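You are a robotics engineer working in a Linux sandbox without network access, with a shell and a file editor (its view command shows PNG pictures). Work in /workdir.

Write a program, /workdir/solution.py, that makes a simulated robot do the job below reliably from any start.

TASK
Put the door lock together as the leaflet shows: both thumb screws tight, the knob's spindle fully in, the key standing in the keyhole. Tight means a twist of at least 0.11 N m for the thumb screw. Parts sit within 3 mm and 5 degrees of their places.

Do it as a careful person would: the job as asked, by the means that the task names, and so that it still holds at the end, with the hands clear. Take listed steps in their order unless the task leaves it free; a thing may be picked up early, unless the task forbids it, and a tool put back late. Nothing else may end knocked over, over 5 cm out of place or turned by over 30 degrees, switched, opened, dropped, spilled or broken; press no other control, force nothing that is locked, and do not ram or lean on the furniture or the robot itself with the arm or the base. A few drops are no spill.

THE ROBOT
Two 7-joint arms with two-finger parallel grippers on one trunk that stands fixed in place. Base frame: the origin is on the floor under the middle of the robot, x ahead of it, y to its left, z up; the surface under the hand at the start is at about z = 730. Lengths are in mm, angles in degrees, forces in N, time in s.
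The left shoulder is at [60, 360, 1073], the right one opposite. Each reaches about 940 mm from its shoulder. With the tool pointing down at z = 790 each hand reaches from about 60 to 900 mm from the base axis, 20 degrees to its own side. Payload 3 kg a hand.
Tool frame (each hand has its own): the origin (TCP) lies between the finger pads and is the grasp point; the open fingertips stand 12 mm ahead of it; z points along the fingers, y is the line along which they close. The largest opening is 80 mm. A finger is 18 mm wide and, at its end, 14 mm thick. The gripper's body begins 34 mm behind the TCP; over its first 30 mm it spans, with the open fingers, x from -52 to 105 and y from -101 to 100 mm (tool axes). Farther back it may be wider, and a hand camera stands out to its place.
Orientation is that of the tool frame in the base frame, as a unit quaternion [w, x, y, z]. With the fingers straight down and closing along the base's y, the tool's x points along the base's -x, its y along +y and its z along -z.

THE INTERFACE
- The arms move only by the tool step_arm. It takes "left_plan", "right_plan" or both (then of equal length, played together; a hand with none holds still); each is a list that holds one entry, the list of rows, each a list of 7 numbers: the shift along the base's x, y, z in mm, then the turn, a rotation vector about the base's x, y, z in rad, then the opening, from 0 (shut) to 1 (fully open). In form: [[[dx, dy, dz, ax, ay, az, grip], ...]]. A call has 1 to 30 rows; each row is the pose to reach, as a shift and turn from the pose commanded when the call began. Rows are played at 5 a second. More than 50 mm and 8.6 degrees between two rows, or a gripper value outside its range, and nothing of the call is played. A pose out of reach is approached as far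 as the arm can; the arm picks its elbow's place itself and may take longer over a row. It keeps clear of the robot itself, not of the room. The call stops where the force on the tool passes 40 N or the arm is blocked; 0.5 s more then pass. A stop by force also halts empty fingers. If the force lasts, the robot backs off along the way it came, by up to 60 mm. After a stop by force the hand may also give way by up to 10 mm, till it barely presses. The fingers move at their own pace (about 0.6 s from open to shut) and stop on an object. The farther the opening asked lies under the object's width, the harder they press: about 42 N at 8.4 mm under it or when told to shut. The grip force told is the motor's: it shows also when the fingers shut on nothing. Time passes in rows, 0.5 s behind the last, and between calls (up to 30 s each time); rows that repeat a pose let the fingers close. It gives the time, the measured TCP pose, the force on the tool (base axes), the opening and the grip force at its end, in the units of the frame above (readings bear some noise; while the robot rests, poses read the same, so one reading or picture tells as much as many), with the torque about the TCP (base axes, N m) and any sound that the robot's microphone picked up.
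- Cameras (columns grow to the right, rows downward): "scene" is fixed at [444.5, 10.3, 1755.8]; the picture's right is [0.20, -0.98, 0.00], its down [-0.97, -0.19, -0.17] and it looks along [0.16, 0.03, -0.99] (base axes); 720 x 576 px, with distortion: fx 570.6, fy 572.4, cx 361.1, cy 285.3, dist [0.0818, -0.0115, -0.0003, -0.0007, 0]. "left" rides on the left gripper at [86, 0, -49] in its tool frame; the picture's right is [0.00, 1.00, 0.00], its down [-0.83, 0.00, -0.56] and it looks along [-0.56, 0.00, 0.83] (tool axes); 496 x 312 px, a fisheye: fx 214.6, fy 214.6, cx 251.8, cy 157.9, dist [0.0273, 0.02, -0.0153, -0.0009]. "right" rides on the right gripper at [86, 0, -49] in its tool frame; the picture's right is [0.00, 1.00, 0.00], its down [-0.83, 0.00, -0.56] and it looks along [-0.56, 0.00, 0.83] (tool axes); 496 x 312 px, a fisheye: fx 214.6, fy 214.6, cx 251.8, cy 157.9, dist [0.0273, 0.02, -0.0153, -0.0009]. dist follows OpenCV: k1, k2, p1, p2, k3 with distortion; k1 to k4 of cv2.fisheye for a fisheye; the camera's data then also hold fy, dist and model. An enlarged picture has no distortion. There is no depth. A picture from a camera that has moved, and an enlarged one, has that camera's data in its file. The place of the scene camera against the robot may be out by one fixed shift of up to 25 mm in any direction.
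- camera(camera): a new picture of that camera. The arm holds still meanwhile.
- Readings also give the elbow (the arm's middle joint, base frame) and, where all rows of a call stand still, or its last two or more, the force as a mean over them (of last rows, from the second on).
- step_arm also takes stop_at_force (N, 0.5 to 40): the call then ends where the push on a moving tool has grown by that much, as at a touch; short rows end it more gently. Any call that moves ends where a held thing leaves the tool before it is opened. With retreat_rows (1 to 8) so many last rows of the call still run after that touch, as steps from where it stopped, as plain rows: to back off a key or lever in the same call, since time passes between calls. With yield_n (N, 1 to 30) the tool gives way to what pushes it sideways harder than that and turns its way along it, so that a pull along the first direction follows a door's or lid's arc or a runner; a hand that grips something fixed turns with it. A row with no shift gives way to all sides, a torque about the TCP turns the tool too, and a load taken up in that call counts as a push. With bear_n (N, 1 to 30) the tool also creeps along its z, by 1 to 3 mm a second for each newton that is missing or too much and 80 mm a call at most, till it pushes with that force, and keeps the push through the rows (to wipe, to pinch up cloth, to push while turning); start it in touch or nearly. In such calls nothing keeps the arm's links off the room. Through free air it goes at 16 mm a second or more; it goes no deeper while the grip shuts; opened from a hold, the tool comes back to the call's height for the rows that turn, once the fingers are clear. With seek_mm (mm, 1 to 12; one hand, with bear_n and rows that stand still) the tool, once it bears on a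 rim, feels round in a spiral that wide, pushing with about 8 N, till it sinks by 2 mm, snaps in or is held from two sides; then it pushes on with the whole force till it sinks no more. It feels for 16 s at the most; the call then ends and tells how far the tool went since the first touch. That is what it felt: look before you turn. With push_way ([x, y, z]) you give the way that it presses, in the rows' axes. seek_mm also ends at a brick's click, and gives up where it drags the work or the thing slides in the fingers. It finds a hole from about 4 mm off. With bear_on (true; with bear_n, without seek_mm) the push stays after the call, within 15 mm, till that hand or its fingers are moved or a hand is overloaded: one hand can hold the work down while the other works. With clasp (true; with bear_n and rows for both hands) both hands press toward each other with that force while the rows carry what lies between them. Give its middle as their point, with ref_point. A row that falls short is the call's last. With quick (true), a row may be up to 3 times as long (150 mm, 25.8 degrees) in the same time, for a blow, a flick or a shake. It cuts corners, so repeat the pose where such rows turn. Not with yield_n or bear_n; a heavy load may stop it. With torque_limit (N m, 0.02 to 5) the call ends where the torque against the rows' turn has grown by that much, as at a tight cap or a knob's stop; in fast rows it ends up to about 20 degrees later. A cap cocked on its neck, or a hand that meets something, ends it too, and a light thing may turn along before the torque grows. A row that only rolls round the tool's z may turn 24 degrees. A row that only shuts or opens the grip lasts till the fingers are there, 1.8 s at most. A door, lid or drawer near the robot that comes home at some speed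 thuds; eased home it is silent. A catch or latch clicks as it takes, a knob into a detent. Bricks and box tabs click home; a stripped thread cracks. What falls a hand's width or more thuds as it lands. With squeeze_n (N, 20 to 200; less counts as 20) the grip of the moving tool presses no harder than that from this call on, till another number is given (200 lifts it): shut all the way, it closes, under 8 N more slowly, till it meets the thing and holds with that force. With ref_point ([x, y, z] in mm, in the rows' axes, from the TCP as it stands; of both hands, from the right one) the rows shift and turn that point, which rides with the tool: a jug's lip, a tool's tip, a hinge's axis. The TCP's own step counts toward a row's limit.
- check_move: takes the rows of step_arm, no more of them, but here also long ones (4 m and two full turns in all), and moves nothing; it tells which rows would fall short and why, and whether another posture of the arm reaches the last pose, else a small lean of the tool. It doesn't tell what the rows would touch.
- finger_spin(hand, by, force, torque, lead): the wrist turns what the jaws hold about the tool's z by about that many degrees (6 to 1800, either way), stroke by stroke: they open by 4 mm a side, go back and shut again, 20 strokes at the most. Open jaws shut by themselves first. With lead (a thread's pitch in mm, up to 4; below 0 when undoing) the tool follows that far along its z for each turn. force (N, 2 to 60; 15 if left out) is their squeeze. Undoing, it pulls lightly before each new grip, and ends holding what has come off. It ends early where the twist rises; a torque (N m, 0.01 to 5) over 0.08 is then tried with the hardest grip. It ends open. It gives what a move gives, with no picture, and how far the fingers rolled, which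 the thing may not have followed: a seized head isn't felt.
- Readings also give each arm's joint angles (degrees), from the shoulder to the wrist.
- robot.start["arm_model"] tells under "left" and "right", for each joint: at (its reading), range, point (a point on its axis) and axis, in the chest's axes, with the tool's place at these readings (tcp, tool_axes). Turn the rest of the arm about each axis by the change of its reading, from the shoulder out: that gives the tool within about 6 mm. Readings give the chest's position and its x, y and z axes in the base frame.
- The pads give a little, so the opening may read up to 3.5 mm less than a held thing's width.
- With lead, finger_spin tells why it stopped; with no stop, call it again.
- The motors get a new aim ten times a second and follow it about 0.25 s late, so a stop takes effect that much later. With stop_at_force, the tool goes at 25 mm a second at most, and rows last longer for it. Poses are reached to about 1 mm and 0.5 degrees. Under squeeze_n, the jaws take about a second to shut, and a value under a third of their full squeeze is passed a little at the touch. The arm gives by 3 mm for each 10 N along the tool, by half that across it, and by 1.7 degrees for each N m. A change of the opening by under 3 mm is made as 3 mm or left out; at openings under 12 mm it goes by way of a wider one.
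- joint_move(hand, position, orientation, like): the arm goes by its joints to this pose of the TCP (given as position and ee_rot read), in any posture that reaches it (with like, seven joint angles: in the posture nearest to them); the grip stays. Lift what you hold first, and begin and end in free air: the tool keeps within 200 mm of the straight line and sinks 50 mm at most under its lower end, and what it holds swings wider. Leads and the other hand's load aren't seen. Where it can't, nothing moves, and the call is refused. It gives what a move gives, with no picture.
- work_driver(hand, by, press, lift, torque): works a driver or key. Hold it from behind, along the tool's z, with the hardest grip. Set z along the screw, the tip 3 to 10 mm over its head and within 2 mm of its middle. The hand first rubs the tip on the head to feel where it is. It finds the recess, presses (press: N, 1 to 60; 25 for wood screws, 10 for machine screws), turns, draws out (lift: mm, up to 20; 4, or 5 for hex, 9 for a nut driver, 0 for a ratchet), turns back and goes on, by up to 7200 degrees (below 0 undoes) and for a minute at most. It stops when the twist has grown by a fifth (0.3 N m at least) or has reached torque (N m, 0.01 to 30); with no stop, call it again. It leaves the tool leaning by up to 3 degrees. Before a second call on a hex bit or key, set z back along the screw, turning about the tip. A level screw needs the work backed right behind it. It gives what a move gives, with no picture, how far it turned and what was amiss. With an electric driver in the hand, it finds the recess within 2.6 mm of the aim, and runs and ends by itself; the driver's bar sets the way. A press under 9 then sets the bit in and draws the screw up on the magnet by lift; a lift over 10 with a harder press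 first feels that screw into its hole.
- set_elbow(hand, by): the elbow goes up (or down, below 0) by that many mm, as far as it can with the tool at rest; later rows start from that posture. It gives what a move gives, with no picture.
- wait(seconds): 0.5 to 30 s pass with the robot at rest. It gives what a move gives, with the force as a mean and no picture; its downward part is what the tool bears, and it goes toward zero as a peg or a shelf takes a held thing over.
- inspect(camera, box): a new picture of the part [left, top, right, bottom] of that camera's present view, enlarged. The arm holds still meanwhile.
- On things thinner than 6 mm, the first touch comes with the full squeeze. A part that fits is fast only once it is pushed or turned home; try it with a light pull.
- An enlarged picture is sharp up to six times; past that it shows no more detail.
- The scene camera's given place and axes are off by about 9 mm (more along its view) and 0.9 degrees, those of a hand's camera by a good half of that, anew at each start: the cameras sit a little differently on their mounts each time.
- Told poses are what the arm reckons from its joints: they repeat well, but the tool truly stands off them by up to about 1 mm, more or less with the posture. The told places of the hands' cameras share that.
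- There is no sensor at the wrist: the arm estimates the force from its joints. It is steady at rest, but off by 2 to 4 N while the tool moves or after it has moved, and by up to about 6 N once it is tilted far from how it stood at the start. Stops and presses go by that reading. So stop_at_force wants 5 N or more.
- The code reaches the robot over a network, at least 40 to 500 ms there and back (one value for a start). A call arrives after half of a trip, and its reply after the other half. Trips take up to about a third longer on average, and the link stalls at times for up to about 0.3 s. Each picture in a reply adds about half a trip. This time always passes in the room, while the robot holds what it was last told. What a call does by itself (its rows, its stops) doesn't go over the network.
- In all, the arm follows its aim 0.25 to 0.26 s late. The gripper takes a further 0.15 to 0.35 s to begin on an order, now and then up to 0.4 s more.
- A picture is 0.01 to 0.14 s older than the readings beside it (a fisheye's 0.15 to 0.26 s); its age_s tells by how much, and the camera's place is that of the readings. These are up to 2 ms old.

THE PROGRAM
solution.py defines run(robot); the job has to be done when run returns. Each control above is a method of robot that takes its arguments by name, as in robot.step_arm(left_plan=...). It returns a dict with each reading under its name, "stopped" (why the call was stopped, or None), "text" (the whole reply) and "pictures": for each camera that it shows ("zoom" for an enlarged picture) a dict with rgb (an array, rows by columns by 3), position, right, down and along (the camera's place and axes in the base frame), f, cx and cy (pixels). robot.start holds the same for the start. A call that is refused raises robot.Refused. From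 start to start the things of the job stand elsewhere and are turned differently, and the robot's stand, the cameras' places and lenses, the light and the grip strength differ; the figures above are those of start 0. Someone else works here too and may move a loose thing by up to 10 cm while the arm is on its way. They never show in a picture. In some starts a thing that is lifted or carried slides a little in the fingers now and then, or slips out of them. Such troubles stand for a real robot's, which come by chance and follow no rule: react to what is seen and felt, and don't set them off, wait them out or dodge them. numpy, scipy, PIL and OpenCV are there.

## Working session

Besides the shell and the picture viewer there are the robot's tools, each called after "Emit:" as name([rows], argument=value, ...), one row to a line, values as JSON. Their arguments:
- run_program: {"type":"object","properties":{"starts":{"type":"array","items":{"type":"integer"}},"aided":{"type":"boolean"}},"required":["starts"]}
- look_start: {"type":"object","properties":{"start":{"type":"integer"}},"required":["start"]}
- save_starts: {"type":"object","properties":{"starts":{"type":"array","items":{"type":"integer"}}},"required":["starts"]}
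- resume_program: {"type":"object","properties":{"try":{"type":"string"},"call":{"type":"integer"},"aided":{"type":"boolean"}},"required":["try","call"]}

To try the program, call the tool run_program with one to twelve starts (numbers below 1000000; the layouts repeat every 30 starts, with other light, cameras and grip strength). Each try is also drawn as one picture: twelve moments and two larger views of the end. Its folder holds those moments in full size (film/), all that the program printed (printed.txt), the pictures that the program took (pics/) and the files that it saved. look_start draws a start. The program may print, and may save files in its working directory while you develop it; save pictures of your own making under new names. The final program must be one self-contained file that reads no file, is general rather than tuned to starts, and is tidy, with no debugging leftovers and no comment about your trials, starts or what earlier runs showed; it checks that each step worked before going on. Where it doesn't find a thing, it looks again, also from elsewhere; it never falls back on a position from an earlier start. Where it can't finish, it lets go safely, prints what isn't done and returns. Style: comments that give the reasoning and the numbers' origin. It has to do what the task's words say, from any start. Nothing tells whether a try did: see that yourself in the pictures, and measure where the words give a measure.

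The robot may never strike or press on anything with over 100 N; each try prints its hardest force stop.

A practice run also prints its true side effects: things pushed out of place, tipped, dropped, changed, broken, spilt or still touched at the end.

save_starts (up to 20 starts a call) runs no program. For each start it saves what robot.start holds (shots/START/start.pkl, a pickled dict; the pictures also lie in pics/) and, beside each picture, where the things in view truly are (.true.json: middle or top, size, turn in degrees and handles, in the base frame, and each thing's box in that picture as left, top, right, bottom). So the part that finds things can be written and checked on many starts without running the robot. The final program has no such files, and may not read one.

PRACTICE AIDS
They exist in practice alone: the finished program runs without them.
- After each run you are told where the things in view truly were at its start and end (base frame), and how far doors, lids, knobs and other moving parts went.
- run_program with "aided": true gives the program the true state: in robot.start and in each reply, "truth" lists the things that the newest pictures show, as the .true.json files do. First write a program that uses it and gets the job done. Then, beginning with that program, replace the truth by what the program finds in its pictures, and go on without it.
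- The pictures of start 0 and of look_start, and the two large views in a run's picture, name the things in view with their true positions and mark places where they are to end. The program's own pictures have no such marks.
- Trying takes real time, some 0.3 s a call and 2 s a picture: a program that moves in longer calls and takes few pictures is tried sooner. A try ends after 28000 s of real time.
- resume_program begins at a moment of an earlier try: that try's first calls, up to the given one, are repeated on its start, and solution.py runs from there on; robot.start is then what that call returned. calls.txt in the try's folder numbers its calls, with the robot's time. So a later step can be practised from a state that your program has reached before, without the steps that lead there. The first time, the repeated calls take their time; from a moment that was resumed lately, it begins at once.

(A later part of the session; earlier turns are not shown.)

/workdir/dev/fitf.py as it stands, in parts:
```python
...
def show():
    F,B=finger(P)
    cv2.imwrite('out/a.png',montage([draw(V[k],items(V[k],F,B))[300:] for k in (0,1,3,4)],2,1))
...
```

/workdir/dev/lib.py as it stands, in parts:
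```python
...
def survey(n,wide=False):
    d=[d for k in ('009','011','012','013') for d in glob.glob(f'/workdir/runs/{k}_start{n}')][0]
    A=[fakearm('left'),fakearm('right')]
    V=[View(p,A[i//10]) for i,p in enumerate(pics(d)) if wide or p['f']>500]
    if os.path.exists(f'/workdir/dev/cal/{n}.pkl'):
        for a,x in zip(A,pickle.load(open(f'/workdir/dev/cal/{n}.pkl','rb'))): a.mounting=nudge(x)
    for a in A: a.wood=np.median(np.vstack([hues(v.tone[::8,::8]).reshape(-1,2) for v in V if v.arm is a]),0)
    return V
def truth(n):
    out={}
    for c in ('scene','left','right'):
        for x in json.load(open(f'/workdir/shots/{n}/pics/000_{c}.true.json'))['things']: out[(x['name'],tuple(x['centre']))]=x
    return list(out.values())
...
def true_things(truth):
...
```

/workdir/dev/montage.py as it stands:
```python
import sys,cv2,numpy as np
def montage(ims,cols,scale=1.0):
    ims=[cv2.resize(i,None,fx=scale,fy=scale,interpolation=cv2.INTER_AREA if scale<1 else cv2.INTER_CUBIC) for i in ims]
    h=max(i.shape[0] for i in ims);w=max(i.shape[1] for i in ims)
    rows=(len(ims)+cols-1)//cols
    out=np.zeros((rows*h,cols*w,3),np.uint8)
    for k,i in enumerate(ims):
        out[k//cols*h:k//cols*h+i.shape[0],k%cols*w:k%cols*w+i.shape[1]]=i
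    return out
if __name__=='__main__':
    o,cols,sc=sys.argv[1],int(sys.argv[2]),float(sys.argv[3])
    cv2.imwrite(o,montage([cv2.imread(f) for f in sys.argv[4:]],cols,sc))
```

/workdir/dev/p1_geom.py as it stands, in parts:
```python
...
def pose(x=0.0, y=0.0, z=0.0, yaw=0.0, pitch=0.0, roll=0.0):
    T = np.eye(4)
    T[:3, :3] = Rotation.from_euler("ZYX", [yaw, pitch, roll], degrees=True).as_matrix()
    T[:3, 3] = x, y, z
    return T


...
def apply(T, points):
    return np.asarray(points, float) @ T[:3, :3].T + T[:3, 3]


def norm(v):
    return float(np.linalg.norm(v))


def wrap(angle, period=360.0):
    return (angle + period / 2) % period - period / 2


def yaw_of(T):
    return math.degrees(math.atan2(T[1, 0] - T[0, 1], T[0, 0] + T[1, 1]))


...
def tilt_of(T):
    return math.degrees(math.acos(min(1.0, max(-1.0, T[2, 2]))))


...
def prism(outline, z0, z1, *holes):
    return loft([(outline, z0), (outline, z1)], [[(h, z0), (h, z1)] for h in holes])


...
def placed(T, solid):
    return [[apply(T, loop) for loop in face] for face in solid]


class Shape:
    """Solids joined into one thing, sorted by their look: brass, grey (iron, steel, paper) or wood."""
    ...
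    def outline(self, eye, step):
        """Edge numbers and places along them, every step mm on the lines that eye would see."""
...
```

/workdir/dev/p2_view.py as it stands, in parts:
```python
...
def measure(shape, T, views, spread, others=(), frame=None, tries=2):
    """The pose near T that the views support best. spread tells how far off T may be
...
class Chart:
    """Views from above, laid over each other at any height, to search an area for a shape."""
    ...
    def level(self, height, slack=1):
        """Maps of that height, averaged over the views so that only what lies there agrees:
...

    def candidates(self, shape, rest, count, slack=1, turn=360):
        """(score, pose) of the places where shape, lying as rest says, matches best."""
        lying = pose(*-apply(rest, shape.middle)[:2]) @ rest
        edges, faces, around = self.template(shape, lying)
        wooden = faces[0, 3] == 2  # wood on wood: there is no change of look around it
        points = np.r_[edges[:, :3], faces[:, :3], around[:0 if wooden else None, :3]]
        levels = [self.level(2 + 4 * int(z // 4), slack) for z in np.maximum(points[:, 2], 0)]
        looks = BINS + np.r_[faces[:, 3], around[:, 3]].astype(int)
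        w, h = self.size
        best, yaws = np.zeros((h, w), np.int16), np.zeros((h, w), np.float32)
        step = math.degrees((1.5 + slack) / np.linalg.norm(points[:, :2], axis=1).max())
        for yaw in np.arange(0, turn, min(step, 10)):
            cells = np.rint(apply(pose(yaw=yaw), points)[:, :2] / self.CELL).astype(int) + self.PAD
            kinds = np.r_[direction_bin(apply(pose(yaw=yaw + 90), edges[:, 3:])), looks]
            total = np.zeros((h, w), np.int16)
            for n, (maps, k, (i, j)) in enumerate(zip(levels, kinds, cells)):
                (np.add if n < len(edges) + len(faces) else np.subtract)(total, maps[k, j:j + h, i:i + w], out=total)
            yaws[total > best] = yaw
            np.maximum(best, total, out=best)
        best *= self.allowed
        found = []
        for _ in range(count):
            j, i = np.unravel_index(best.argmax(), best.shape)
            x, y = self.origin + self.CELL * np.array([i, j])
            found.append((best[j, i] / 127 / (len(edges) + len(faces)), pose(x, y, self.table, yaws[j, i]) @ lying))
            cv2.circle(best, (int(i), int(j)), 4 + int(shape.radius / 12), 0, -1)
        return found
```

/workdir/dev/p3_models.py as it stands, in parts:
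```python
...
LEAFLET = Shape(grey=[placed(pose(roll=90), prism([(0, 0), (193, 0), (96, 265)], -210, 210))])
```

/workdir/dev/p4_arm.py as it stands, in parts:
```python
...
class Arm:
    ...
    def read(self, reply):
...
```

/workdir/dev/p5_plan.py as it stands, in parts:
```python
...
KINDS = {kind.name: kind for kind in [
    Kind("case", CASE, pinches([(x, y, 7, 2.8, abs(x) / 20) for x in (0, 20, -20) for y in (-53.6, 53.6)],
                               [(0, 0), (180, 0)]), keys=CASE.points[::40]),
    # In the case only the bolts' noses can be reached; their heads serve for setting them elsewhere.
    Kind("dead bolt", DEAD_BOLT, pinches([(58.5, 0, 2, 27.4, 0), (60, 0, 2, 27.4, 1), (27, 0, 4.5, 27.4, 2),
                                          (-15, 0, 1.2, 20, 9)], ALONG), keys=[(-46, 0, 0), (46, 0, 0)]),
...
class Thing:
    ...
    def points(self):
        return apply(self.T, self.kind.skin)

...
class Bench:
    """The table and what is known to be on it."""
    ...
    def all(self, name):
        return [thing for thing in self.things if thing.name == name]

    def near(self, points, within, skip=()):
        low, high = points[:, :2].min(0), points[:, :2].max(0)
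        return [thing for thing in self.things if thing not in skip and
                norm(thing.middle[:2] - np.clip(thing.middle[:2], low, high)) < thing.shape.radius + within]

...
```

View /workdir/out/a.png

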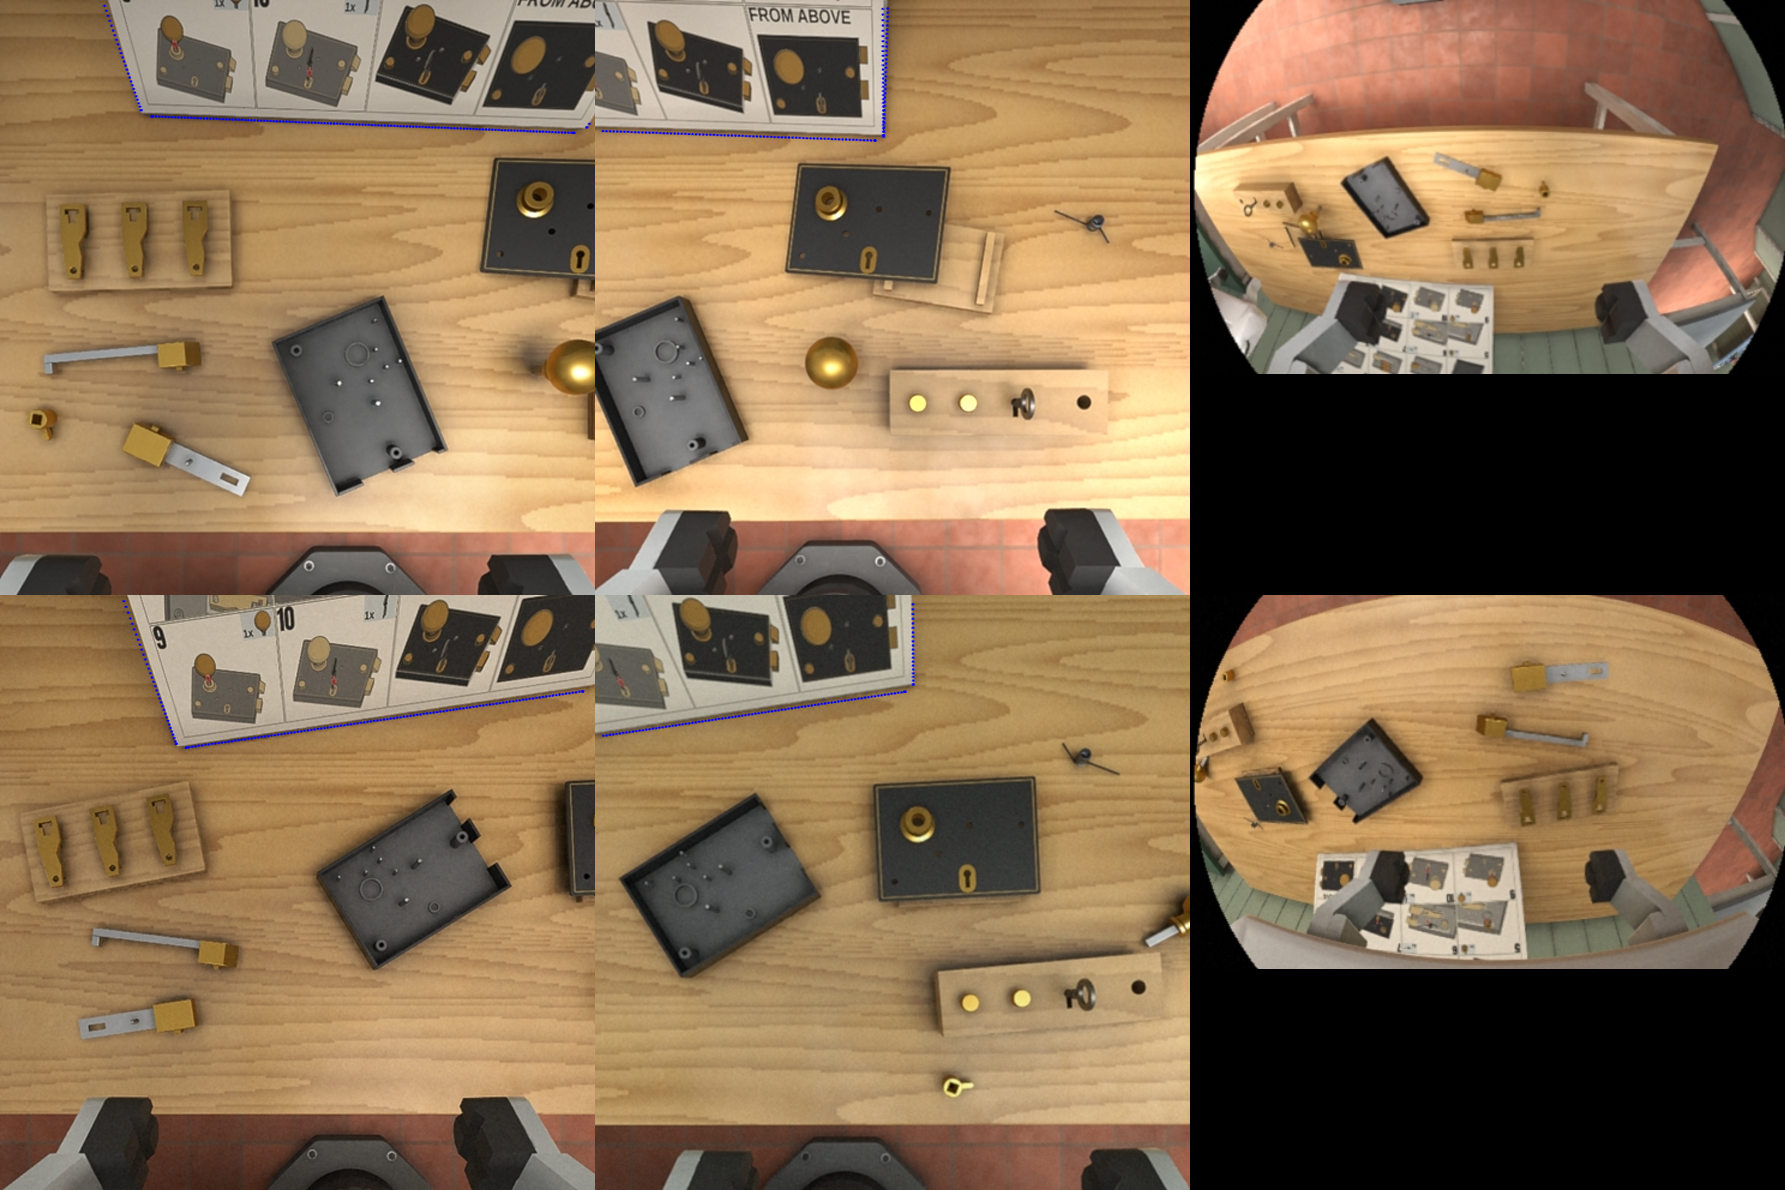

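```bash
cd /workdir && python3 - <<'E'
p='/workdir/dev/p2_view.py'; s=open(p).read()
s=s.replace("def candidates(self, shape, rest, count, slack=1, turn=360):","def candidates(self, shape, rest, count, slack=1, turns=(0, 360)):").replace("np.arange(0, turn, min(step, 10))","np.arange(*turns, min(step, 10))")
open(p,'w').write(s)
E
cat > dev/p6_find.py <<'E'
# ----------------------------------------------------------------------------
# Finding things on the table.
# ----------------------------------------------------------------------------

LEVEL = (2, 2, 0.7, 0.3, 0.3, 2)  # how far off a level thing may be where a chart puts it
ASKEW = (3, 3, 5, 6, 6, 2.5)  # and one that may lean on another
# The knob on its side rests on its dome and on the spindle's end.
KNOB_LYING = pose(z=23.1, pitch=70.5) @ pose(z=-57)
# How each thing usually lies: (pose over the table, how far off that may be).
USUAL = {"lever": [(pose(z=20), LEVEL)], "thumb screw": [(pose(z=27), LEVEL)], "key": [(pose(z=6), LEVEL)],
         "cover": [(pose(z=12), ASKEW), (pose(), LEVEL)], "knob": [(pose(), LEVEL), (KNOB_LYING, ASKEW)]}


def fill(chart, points, margin, value):
    """Allows or forbids the chart's cells within margin of the points' hull."""
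    mask = np.zeros(chart.allowed.shape, np.uint8)
    hull = cv2.convexHull(np.int32(np.rint((points[:, :2] - chart.origin) / chart.CELL)))
    cv2.fillConvexPoly(mask, hull, 1)
    if margin:
        cv2.polylines(mask, [hull], True, int(margin > 0), 2 * round(abs(margin) / chart.CELL))
    chart.allowed[mask > 0] = value


def table_outline(chart):
    """The hull of the largest patch of wood."""
    wood = chart.level(2)[-1, chart.PAD:-chart.PAD, chart.PAD:-chart.PAD]
    wood = cv2.morphologyEx(np.uint8(cv2.blur(np.float32(wood), (5, 5)) > 70), cv2.MORPH_OPEN, np.ones((9, 9)))
    patches = cv2.findContours(cv2.morphologyEx(wood, cv2.MORPH_CLOSE, np.ones((3, 3))), cv2.RETR_EXTERNAL,
                               cv2.CHAIN_APPROX_SIMPLE)[0]
    largest = max(map(cv2.contourArea, patches))
    cells = np.vstack([patch for patch in patches if cv2.contourArea(patch) > 0.3 * largest])
    return cv2.convexHull(np.float32(cells * chart.CELL + chart.origin))


def find_leaflet(chart):
    """The leaflet stands at the back and faces the robot; its foot is all that is needed."""
    foot = Shape(grey=[placed(pose(roll=90), prism([(0, 0), (11, 0), (11, 30)], -210, 210))])
    score, T = chart.candidates(foot, pose(), 1, 3, (-45, 45))[0]
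    return score, measure(LEAFLET, T, chart.views, (3, 10, 0.1, 0.1, 0.1, 1), frame=T).T


def sightings(chart, bench, name, rests, count, skip=()):
    """(score, pose) of the likeliest places of a thing, the best first. The score adds
    the match in the chart to the share of its edges that the pictures themselves show."""
    shape, found = KINDS[name].shape, []
    for rest, spread in rests:
        rolls = tilt_of(rest) < 5 and name in ("thumb screw", "knob")
        for match, T in chart.candidates(shape, rest, count, 3 if spread is ASKEW else 1, (0, 1 if rolls else 360)):
            others = [(other.shape, other.T) for other in bench.near(apply(T, shape.points), 20, skip)]
            fit = measure(shape, T, chart.views, spread, others)
            if spread is ASKEW:
                fit = measure(shape, fit.T, chart.views, np.multiply(spread, 0.4), others)
            found.append((match + fit.support, fit.T, match, fit.support))
    return sorted(found, key=lambda entry: -entry[0])


E
cat > dev/t4.py <<'E'
exec(open('/workdir/dev/lib.py').read())
for n in map(int,sys.argv[1:]):
    t0=time.time(); V=survey(n); TT=true_things(truth(n))
    B=Bench([],730.); chart=Chart(V,730.,(480,1000,-680,680))
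    B.outline=table_outline(chart); 
    s,T=find_leaflet(chart); B.things.append(Thing('leaflet',T))
    o=B.outline[:,0]; out=f'{n} table x{o[:,0].min():.0f} y{o[:,1].min():.0f}..{o[:,1].max():.0f} leaf {s:.2f} {T[0,3]:.0f},{T[1,3]:.0f},{yaw_of(T):.0f}'
    chart.allowed[:]=False; fill(chart,o,4,True); fill(chart,B.things[0].points,0,False)
    for name,k in (('case',1),('screw holder',1),('cover',1),('lever holder',1),('lever',3),('thumb screw',2),('key',1),('knob',1),('dead bolt',1),('latch bolt',1),('follower',1),('spring',1),('cover holder',1)):
        S=sightings(chart,B,name,USUAL.get(name,[(pose(),LEVEL)]),k+3)
        tr=[t for t in TT if t.name==name]; sh=KINDS[name].shape
        ok=[any(norm((apply(x[1],sh.middle)-t.middle)[:2])<5 and (name in('knob','thumb screw') or abs(wrap(yaw_of(x[1])-yaw_of(t.T),180 if 'holder' in name and name!='screw holder' else 360))<8) for t in tr) for x in S]
        good=[x for x,o_ in zip(S,ok) if o_][:k]; bad=[x for x,o_ in zip(S,ok) if not o_][:1]
        flag='' if all(ok[:k]) else '?' if not tr else '!!'
        out+=f' |{name[:2]+name.split()[-1][0]}{flag} '+(f'{good[-1][2]*100:.0f}+{good[-1][3]*100:.0f}' if good else '-')+'/'+(f'{bad[0][2]*100:.0f}+{bad[0][3]*100:.0f}' if bad else '-')
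        for x in S[:k]:
            th=Thing(name,x[1]); B.things.append(th)
            if name in ('case','knob','lever','thumb screw','key','dead bolt','latch bolt','follower'): fill(chart,th.points,0,False)
    print(out,round(time.time()-t0),flush=True)
E
export OMP_NUM_THREADS=1; (python3 dev/t4.py $(seq 0 14) > out/t4a.txt 2>&1 &) ; python3 dev/t4.py $(seq 15 29) > out/t4b.txt 2>&1; sleep 20; cat out/t4a.txt out/t4b.txt
```

```text
0 table x516 y-604..678 leaf 0.61 515,216,-0 |cac 79+71/72+30 |sch 80+54/64+32 |coc 75+56/46+25 |leh 63+40/53+30 |lel 78+71/45+34 |ths 85+69/63+28 |kek 58+40/65+16 |knk 91+59/55+37 |deb!! -/47+21 |lab!! -/46+32 |fof!! -/45+41 |sps 67+59/46+25 |coh!! -/57+33 16
1 table x516 y-650..678 leaf 0.61 516,188,0 |cac!! -/63+27 |sch 77+51/63+42 |coc!! -/39+23 |leh 57+31/51+23 |lel 72+61/43+34 |ths 80+60/79+58 |kek!! -/60+15 |knk 85+73/36+22 |deb!! -/36+26 |lab!! -/38+31 |fof 78+67/66+51 |sps!! -/44+25 |coh 71+47/54+25 16
2 table x518 y-648..678 leaf 0.61 515,298,-0 |cac 80+63/69+39 |sch 76+60/63+38 |coc 75+53/50+30 |leh 60+32/52+22 |lel 79+70/46+38 |ths 89+64/51+25 |kek!! -/54+40 |knk 91+47/50+22 |deb!! -/39+22 |lab!! -/46+50 |fof!! -/48+0 |sps 61+67/48+24 |coh!! -/54+14 15
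3 table x516 y-648..678 leaf 0.60 516,301,-0 |cac 75+71/41+39 |sch 73+53/61+45 |coc 77+59/40+28 |leh 58+29/54+21 |lel 70+59/45+34 |ths 90+41/44+33 |kek!! -/53+26 |knk 87+52/47+25 |deb!! -/36+26 |lab 80+60/47+28 |fof!! -/49+31 |sps!! -/54+22 |coh 81+42/56+28 15
4 table x564 y-680..678 leaf 0.69 961,101,0 |cac 82+75/65+23 |sch 75+51/62+35 |coc 76+57/62+40 |leh? -/59+26 |lel 78+75/44+37 |ths 78+61/62+29 |kek!! -/52+65 |knk 85+52/50+26 |deb 83+78/47+40 |lab 78+66/46+41 |fof 74+61/60+39 |sps 62+53/49+23 |coh 73+36/54+22 15
5 table x514 y-680..646 leaf 0.60 517,33,-0 |cac!! -/66+24 |sch 80+54/64+42 |coc!! -/39+27 |leh 62+33/54+24 |lel 78+71/44+34 |ths 72+59/57+17 |kek!! -/56+21 |knk 90+62/45+15 |deb!! -/39+25 |lab!! -/46+28 |fof 55+71/44+44 |sps 72+44/46+29 |coh!! -/55+17 16
6 table x516 y-646..678 leaf 0.62 516,382,-0 |cac 70+20/55+19 |sch 67+42/59+24 |coc 59+43/36+26 |leh? -/58+28 |lel 79+64/45+38 |ths!! 62+46/67+43 |kek 58+51/49+33 |knk 69+13/36+31 |deb!! -/37+28 |lab!! -/43+24 |fof 76+69/61+52 |sps!! -/44+23 |coh!! -/51+21 16
7 table x516 y-650..678 leaf 0.60 515,297,-0 |cac 83+78/63+29 |sch 79+69/63+44 |coc 65+58/39+26 |leh 59+36/54+28 |lel 74+62/44+30 |ths 80+64/47+28 |kek!! -/50+47 |knk 88+77/39+29 |deb!! 39+28/40+33 |lab!! -/43+29 |fof!! -/39+13 |sps 63+48/46+28 |coh!! -/54+23 16
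8 table x516 y-648..678 leaf 0.61 515,299,-0 |cac 78+60/50+26 |sch 77+62/60+37 |coc 75+58/37+34 |leh 61+37/57+22 |lel 76+52/45+32 |ths 81+47/48+27 |kek!! -/53+21 |knk 86+57/47+18 |deb!! -/38+20 |lab!! -/46+28 |fof!! -/49+22 |sps 57+52/43+23 |coh 82+43/56+29 16
9 table x564 y-598..678 leaf 0.57 566,108,0 |cac 78+47/60+22 |sch 76+43/64+47 |coc 69+61/57+32 |leh 63+25/57+24 |lel 74+61/45+34 |ths 84+62/56+20 |kek!! -/58+43 |knk 83+63/49+19 |deb 80+75/42+73 |lab!! -/47+28 |fof!! -/51+33 |sps!! -/47+28 |coh!! -/54+23 15
10 table x564 y-680..678 leaf 0.61 955,40,1 |cac 79+76/55+25 |sch 78+53/62+37 |coc 60+64/47+23 |leh 59+30/53+21 |lel 78+68/43+32 |ths 80+49/52+32 |kek!! -/70+28 |knk 86+67/53+28 |deb 74+65/42+25 |lab 80+59/53+34 |fof 61+76/51+47 |sps 62+44/47+29 |coh? -/58+39 15
11 table x516 y-602..678 leaf 0.54 516,342,0 |cac 77+59/55+24 |sch 75+43/61+27 |coc 75+47/38+23 |leh 61+31/52+26 |lel 70+56/44+20 |ths 83+49/52+20 |kek 61+53/57+15 |knk 87+51/40+22 |deb!! -/40+26 |lab!! -/43+26 |fof 57+51/47+37 |sps 73+45/46+22 |coh 61+38/56+30 15
12 table x516 y-680..678 leaf 0.61 516,306,-0 |cac 80+74/62+22 |sch 73+64/62+41 |coc 76+63/41+30 |leh 62+32/54+18 |lel 80+64/43+42 |ths 79+63/76+36 |kek 51+58/53+37 |knk 88+68/41+25 |deb!! -/41+29 |lab!! -/43+34 |fof 61+65/55+49 |sps 71+54/47+27 |coh 66+47/57+23 16
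13 table x562 y-602..678 leaf 0.53 959,217,-1 |cac 77+62/61+24 |sch 70+55/57+38 |coc 67+57/50+27 |leh? -/60+32 |lel 77+43/45+38 |ths 57+55/55+20 |kek 56+60/59+23 |knk 86+58/46+19 |deb 70+72/42+42 |lab 77+59/45+30 |fof 61+64/52+47 |sps 66+63/54+35 |coh!! -/53+29 15
14 table x518 y-680..646 leaf 0.60 515,291,0 |cac 81+66/68+29 |sch!! 74+51/59+73 |coc 74+44/38+30 |leh 60+33/51+32 |lel 75+65/44+38 |ths 60+46/51+30 |kek!! -/51+27 |knk 90+42/49+22 |deb!! -/41+15 |lab 47+70/43+35 |fof 65+50/56+42 |sps 73+64/48+23 |coh!! -/54+15 14
15 table x516 y-602..678 leaf 0.60 512,-270,-0 |cac 79+60/66+21 |sch!! -/60+44 |coc 72+50/47+24 |leh 62+42/53+33 |lel 75+66/42+22 |ths!! -/77+48 |kek!! -/53+29 |knk!! -/44+22 |deb 77+67/45+47 |lab 69+68/45+40 |fof!! 45+30/61+39 |sps 68+49/47+24 |coh!! -/54+26 15
16 table x516 y-600..678 leaf 0.61 516,213,-0 |cac 79+61/73+37 |sch 72+32/59+30 |coc 77+67/38+29 |leh 60+26/53+21 |lel 75+64/44+35 |ths 77+63/62+27 |kek!! -/60+44 |knk 76+38/41+26 |deb 68+74/44+44 |lab!! -/44+27 |fof!! -/57+0 |sps!! -/53+25 |coh!! -/52+27 16
17 table x514 y-680..678 leaf 0.59 515,-265,0 |cac 76+69/57+24 |sch!! -/55+44 |coc 67+55/39+30 |leh? -/60+32 |lel 73+68/42+30 |ths!! -/57+24 |kek!! -/53+30 |knk!! -/45+23 |deb 82+75/38+47 |lab 83+74/53+42 |fof 60+70/55+56 |sps 69+49/47+21 |coh!! -/57+18 15
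18 table x514 y-648..678 leaf 0.55 929,22,2 |cac 79+73/68+27 |sch 76+57/61+38 |coc 75+61/56+24 |leh 58+31/50+20 |lel 74+61/42+30 |ths 69+60/61+31 |kek!! -/68+20 |knk 89+55/58+25 |deb 75+64/42+30 |lab 88+63/50+36 |fof 55+57/48+35 |sps 66+51/44+29 |coh!! -/52+24 15
19 table x564 y-552..678 leaf 0.54 565,183,-0 |cac!! -/57+22 |sch 77+55/65+38 |coc!! -/37+27 |leh 59+22/53+24 |lel 71+74/45+38 |ths 82+69/72+40 |kek 66+51/56+29 |knk 88+51/49+24 |deb 84+78/43+56 |lab!! -/49+28 |fof 67+48/42+53 |sps!! -/47+29 |coh 81+52/59+22 15
20 table x514 y-652..678 leaf 0.57 515,303,-0 |cac 77+78/59+20 |sch 71+58/58+32 |coc 73+60/61+31 |leh? -/60+30 |lel 78+64/44+27 |ths 68+59/63+32 |kek!! -/59+30 |knk 88+61/39+19 |deb!! -/42+34 |lab!! -/43+25 |fof!! -/42+33 |sps 64+58/47+26 |coh 56+55/55+26 15
21 table x516 y-680..678 leaf 0.59 516,302,-1 |cac 81+75/59+26 |sch 73+53/59+40 |coc 73+73/36+30 |leh? -/61+39 |lel 75+64/43+37 |ths 86+64/44+28 |kek!! -/49+32 |knk 72+69/46+29 |deb!! -/37+26 |lab 70+41/45+28 |fof 54+66/43+48 |sps 71+54/47+25 |coh 53+44/57+26 17
22 table x518 y-680..648 leaf 0.58 515,-35,0 |cac 83+72/71+36 |sch 76+54/62+47 |coc 72+77/39+27 |leh 60+40/58+34 |lel 75+65/47+43 |ths 84+69/55+19 |kek 59+50/53+18 |knk 77+58/41+24 |deb!! -/39+25 |lab!! -/40+31 |fof!! -/39+39 |sps 65+68/48+27 |coh!! -/56+15 16
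23 table x516 y-600..678 leaf 0.61 515,306,0 |cac 80+67/56+19 |sch 75+56/60+35 |coc 73+50/39+24 |leh 61+27/51+20 |lel 75+60/43+34 |ths 83+51/69+28 |kek!! -/51+30 |knk 75+62/40+23 |deb 70+65/42+33 |lab!! -/40+28 |fof 73+74/63+54 |sps 74+50/47+19 |coh 52+50/52+20 16
24 table x518 y-650..678 leaf 0.58 515,-309,0 |cac 79+65/70+29 |sch!! -/57+96 |coc 75+54/52+26 |leh 59+36/52+23 |lel 76+66/44+30 |ths!! -/46+30 |kek!! -/56+30 |knk 55+72/50+28 |deb 72+80/43+38 |lab 81+70/50+41 |fof!! -/53+0 |sps 57+56/47+26 |coh? -/52+26 16
25 table x516 y-550..678 leaf 0.61 516,278,1 |cac!! -/65+27 |sch 75+56/60+30 |coc!! -/41+28 |leh? -/60+33 |lel 75+66/52+29 |ths 54+57/53+25 |kek!! -/64+69 |knk 59+47/41+28 |deb 78+67/41+39 |lab 76+64/45+34 |fof 60+67/51+59 |sps 56+57/46+33 |coh!! -/52+21 15
26 table x518 y-644..678 leaf 0.60 516,333,-0 |cac 61+19/54+20 |sch 65+26/57+32 |coc 56+45/39+30 |leh 61+26/58+22 |lel 81+67/47+39 |ths 89+35/40+15 |kek!! -/67+30 |knk 73+26/32+30 |deb!! -/37+21 |lab 80+81/47+63 |fof!! -/45+25 |sps 47+25/40+27 |coh 71+33/56+19 15
27 table x566 y-646..678 leaf 0.53 565,323,-0 |cac 82+69/54+21 |sch!! -/76+33 |coc 68+51/39+28 |leh? -/61+36 |lel 76+65/45+37 |ths 84+52/41+17 |kek!! -/52+45 |knk 88+67/48+39 |deb 72+64/41+36 |lab!! -/44+33 |fof!! -/50+0 |sps 67+64/53+23 |coh 83+41/58+27 15
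28 table x516 y-550..678 leaf 0.64 516,394,-0 |cac 81+55/71+28 |sch 75+61/64+30 |coc 76+54/40+26 |leh? -/59+33 |lel 73+47/44+32 |ths 82+60/67+34 |kek!! -/66+46 |knk 87+61/45+20 |deb!! -/39+38 |lab!! -/46+27 |fof 47+29/42+24 |sps 76+59/47+29 |coh!! -/54+20 15
29 table x514 y-652..678 leaf 0.59 516,299,-0 |cac 80+74/55+28 |sch 75+68/61+35 |coc 69+67/38+35 |leh 61+49/52+35 |lel 75+67/43+41 |ths 81+57/44+24 |kek!! -/52+27 |knk 69+62/40+23 |deb!! -/37+25 |lab!! -/41+34 |fof 74+69/62+39 |sps!! -/45+28 |coh!! -/53+22 15
```

```bash
cd /workdir && python3 - <<'E'
p='/workdir/dev/t4.py'; s=open(p).read()
s=s.replace("    s,T=find_leaflet(chart)","    chart.allowed[:]=False; fill(chart,B.outline[:,0],0,True); chart.allowed[:,:120]=False\n    s,T=find_leaflet(chart)").replace("('key',1),","")
s=s.replace("o=B.outline[:,0]; out=f'{n} table x{o[:,0].min():.0f} y{o[:,1].min():.0f}..{o[:,1].max():.0f} leaf {s:.2f} {T[0,3]:.0f},{T[1,3]:.0f},{yaw_of(T):.0f}'","o=B.outline[:,0]; out=f'{n} leaf {s:.2f} {T[0,3]:.0f},{T[1,3]:.0f},{yaw_of(T):.0f}'")
s=s.replace("out+=f' |{name[:2]+name.split()[-1][0]}{flag} '+(f'{good[-1][2]*100:.0f}+{good[-1][3]*100:.0f}' if good else '-')+'/'+(f'{bad[0][2]*100:.0f}+{bad[0][3]*100:.0f}' if bad else '-')",
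"out+=f' {name[:2]+name.split()[-1][0]}{flag}'+(f'{good[-1][0]*100:.0f}' if good else '-')+'/'+(f'{bad[0][0]*100:.0f}' if bad else '-')")
open(p,'w').write(s)
E
export OMP_NUM_THREADS=1; (python3 dev/t4.py $(seq 0 14) > out/t4a.txt 2>&1 &) ; python3 dev/t4.py $(seq 15 29) > out/t4b.txt 2>&1; sleep 15; cat out/t4a.txt out/t4b.txt
```

```text
0 leaf 0.54 907,60,2 cac149/102 sch134/97 coc131/72 leh103/83 lel150/79 ths154/91 knk150/91 deb149/80 lab152/85 fof137/115 sps126/84 coh!!-/89 15
1 leaf 0.53 876,145,-7 cac147/90 sch128/105 coc138/65 leh91/75 lel130/77 ths141/137 knk158/81 deb146/88 lab150/102 fof145/118 sps121/88 coh126/79 15
2 leaf 0.55 921,74,2 cac141/108 sch136/101 coc127/80 leh92/74 lel149/84 ths153/136 knk138/82 deb154/90 lab163/103 fof143/116 sps128/87 coh!!-/68 15
3 leaf 0.55 930,38,-20 cac144/80 sch127/106 coc136/68 leh87/75 lel129/80 ths132/68 knk139/72 deb160/89 lab138/81 fof!!100/117 sps131/72 coh123/84 14
4 leaf 0.69 961,101,0 cac157/88 sch126/97 coc133/102 leh?-/85 lel153/82 ths139/91 knk137/76 deb161/87 lab145/87 fof135/98 sps116/72 coh109/76 14
5 leaf 0.53 889,71,-1 cac136/90 sch134/107 coc126/62 leh95/78 lel149/71 ths132/86 knk152/79 deb138/71 lab143/88 fof125/67 sps117/82 coh!!-/69 14
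6 leaf 0.54 947,103,-13 cac90/74 sch109/83 coc103/62 leh?-/86 lel143/83 ths!!108/112 knk83/67 deb138/63 lab135/85 fof153/110 sps128/80 coh!!-/72 14
7 leaf 0.53 916,19,8 cac155/92 sch148/107 coc123/65 leh95/82 lel136/73 ths144/120 knk165/68 deb148/85 lab152/89 fof142/116 sps111/74 coh!!-/77 14
8 leaf 0.54 929,-80,7 cac138/76 sch138/97 coc132/71 leh98/79 lel128/77 ths128/122 knk143/63 deb134/78 lab115/71 fof142/122 sps108/67 coh125/85 13
9 leaf 0.44 977,275,6 cac128/82 sch124/104 coc130/90 leh90/80 lel136/81 ths146/76 knk146/72 deb148/88 lab155/106 fof145/120 sps133/83 coh!!-/77 12
10 leaf 0.61 955,40,1 cac154/81 sch131/99 coc124/70 leh89/73 lel146/75 ths130/84 knk154/81 deb139/67 lab140/88 fof137/98 sps106/76 coh?-/97 13
11 leaf 0.52 919,186,15 cac133/79 sch117/89 coc122/69 leh92/78 lel127/64 ths132/69 knk138/68 deb135/74 lab169/111 fof108/84 sps118/76 coh99/79 14
12 leaf 0.55 861,-23,3 cac154/84 sch138/103 coc140/72 leh94/72 lel144/85 ths143/88 knk156/68 deb135/74 lab159/99 fof126/103 sps125/76 coh113/76 14
13 leaf 0.53 959,217,-1 cac139/84 sch125/96 coc125/76 leh?-/92 lel121/83 ths112/75 knk144/65 deb142/83 lab136/75 fof125/99 sps128/88 coh!!-/79 14
14 leaf 0.49 926,-64,-5 cac144/97 sch124/95 coc118/68 leh93/80 lel140/82 ths106/82 knk131/70 deb146/69 lab131/86 fof115/98 sps133/78 coh!!-/70 14
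15 leaf 0.55 888,231,4 cac139/87 sch139/108 coc122/71 leh105/86 lel141/64 ths136/125 knk105/65 deb145/84 lab135/86 fof140/125 sps117/72 coh!!-/79 15
16 leaf 0.55 932,162,-20 cac138/110 sch114/90 coc145/63 leh87/73 lel139/79 ths142/89 knk115/63 deb141/88 lab145/88 fof118/93 sps120/80 coh!!-/79 15
17 leaf 0.54 930,-22,0 cac143/81 sch123/96 coc122/69 leh?-/92 lel141/72 ths129/76 knk164/69 deb158/85 lab153/98 fof130/111 sps118/76 coh!!-/94 14
18 leaf 0.55 929,22,2 cac151/96 sch133/99 coc136/80 leh89/70 lel135/72 ths129/92 knk144/79 deb139/72 lab153/93 fof112/83 sps117/70 coh!!-/75 14
19 leaf 0.53 955,210,-5 cac154/79 sch132/100 coc137/67 leh95/77 lel144/58 ths139/111 knk139/65 deb157/99 lab113/63 fof115/88 sps133/78 coh133/80 14
20 leaf 0.52 911,131,-2 cac151/79 sch129/90 coc133/92 leh?-/90 lel142/71 ths127/120 knk149/68 deb142/77 lab153/96 fof108/89 sps122/81 coh113/81 13
21 leaf 0.53 941,-4,-7 cac155/85 sch127/99 coc146/66 leh?-/101 lel139/80 ths150/72 knk142/75 deb159/89 lab111/69 fof120/91 sps125/73 coh97/83 14
22 leaf 0.53 926,-79,-7 cac157/106 sch128/102 coc149/66 leh100/92 lel140/90 ths152/138 knk140/82 deb145/75 lab155/100 fof138/107 sps133/80 coh!!-/70 14
23 leaf 0.53 887,191,-6 cac148/75 sch131/96 coc123/63 leh88/71 lel135/77 ths134/97 knk137/63 deb135/75 lab144/90 fof147/117 sps124/65 coh102/72 14
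24 leaf 0.54 918,53,8 cac143/99 sch139/103 coc130/78 leh94/75 lel142/75 ths131/78 knk135/77 deb152/81 lab152/91 fof121/91 sps113/73 coh?-/74 13
25 leaf 0.53 935,158,-4 cac157/92 sch131/90 coc134/68 leh?-/93 lel135/81 ths111/95 knk106/66 deb146/80 lab140/79 fof124/105 sps114/72 coh!!-/73 15
26 leaf 0.47 938,30,9 cac80/74 sch90/89 coc101/69 leh87/80 lel147/86 ths!!123/124 knk99/77 deb152/83 lab153/98 fof108/61 sps72/64 coh103/75 14
27 leaf 0.47 980,119,-3 cac149/75 sch!!-/109 coc118/68 leh?-/98 lel141/82 ths136/59 knk156/77 deb136/77 lab159/95 fof133/103 sps131/73 coh123/86 14
28 leaf 0.52 938,231,-2 cac140/100 sch135/93 coc131/66 leh?-/92 lel120/76 ths142/101 knk148/70 deb133/79 lab147/99 fof76/54 sps135/76 coh!!-/74 14
29 leaf 0.56 863,115,1 cac154/83 sch143/95 coc136/73 leh110/87 lel141/83 ths138/68 knk131/75 deb145/82 lab158/92 fof143/101 sps123/79 coh!!-/75 14
```

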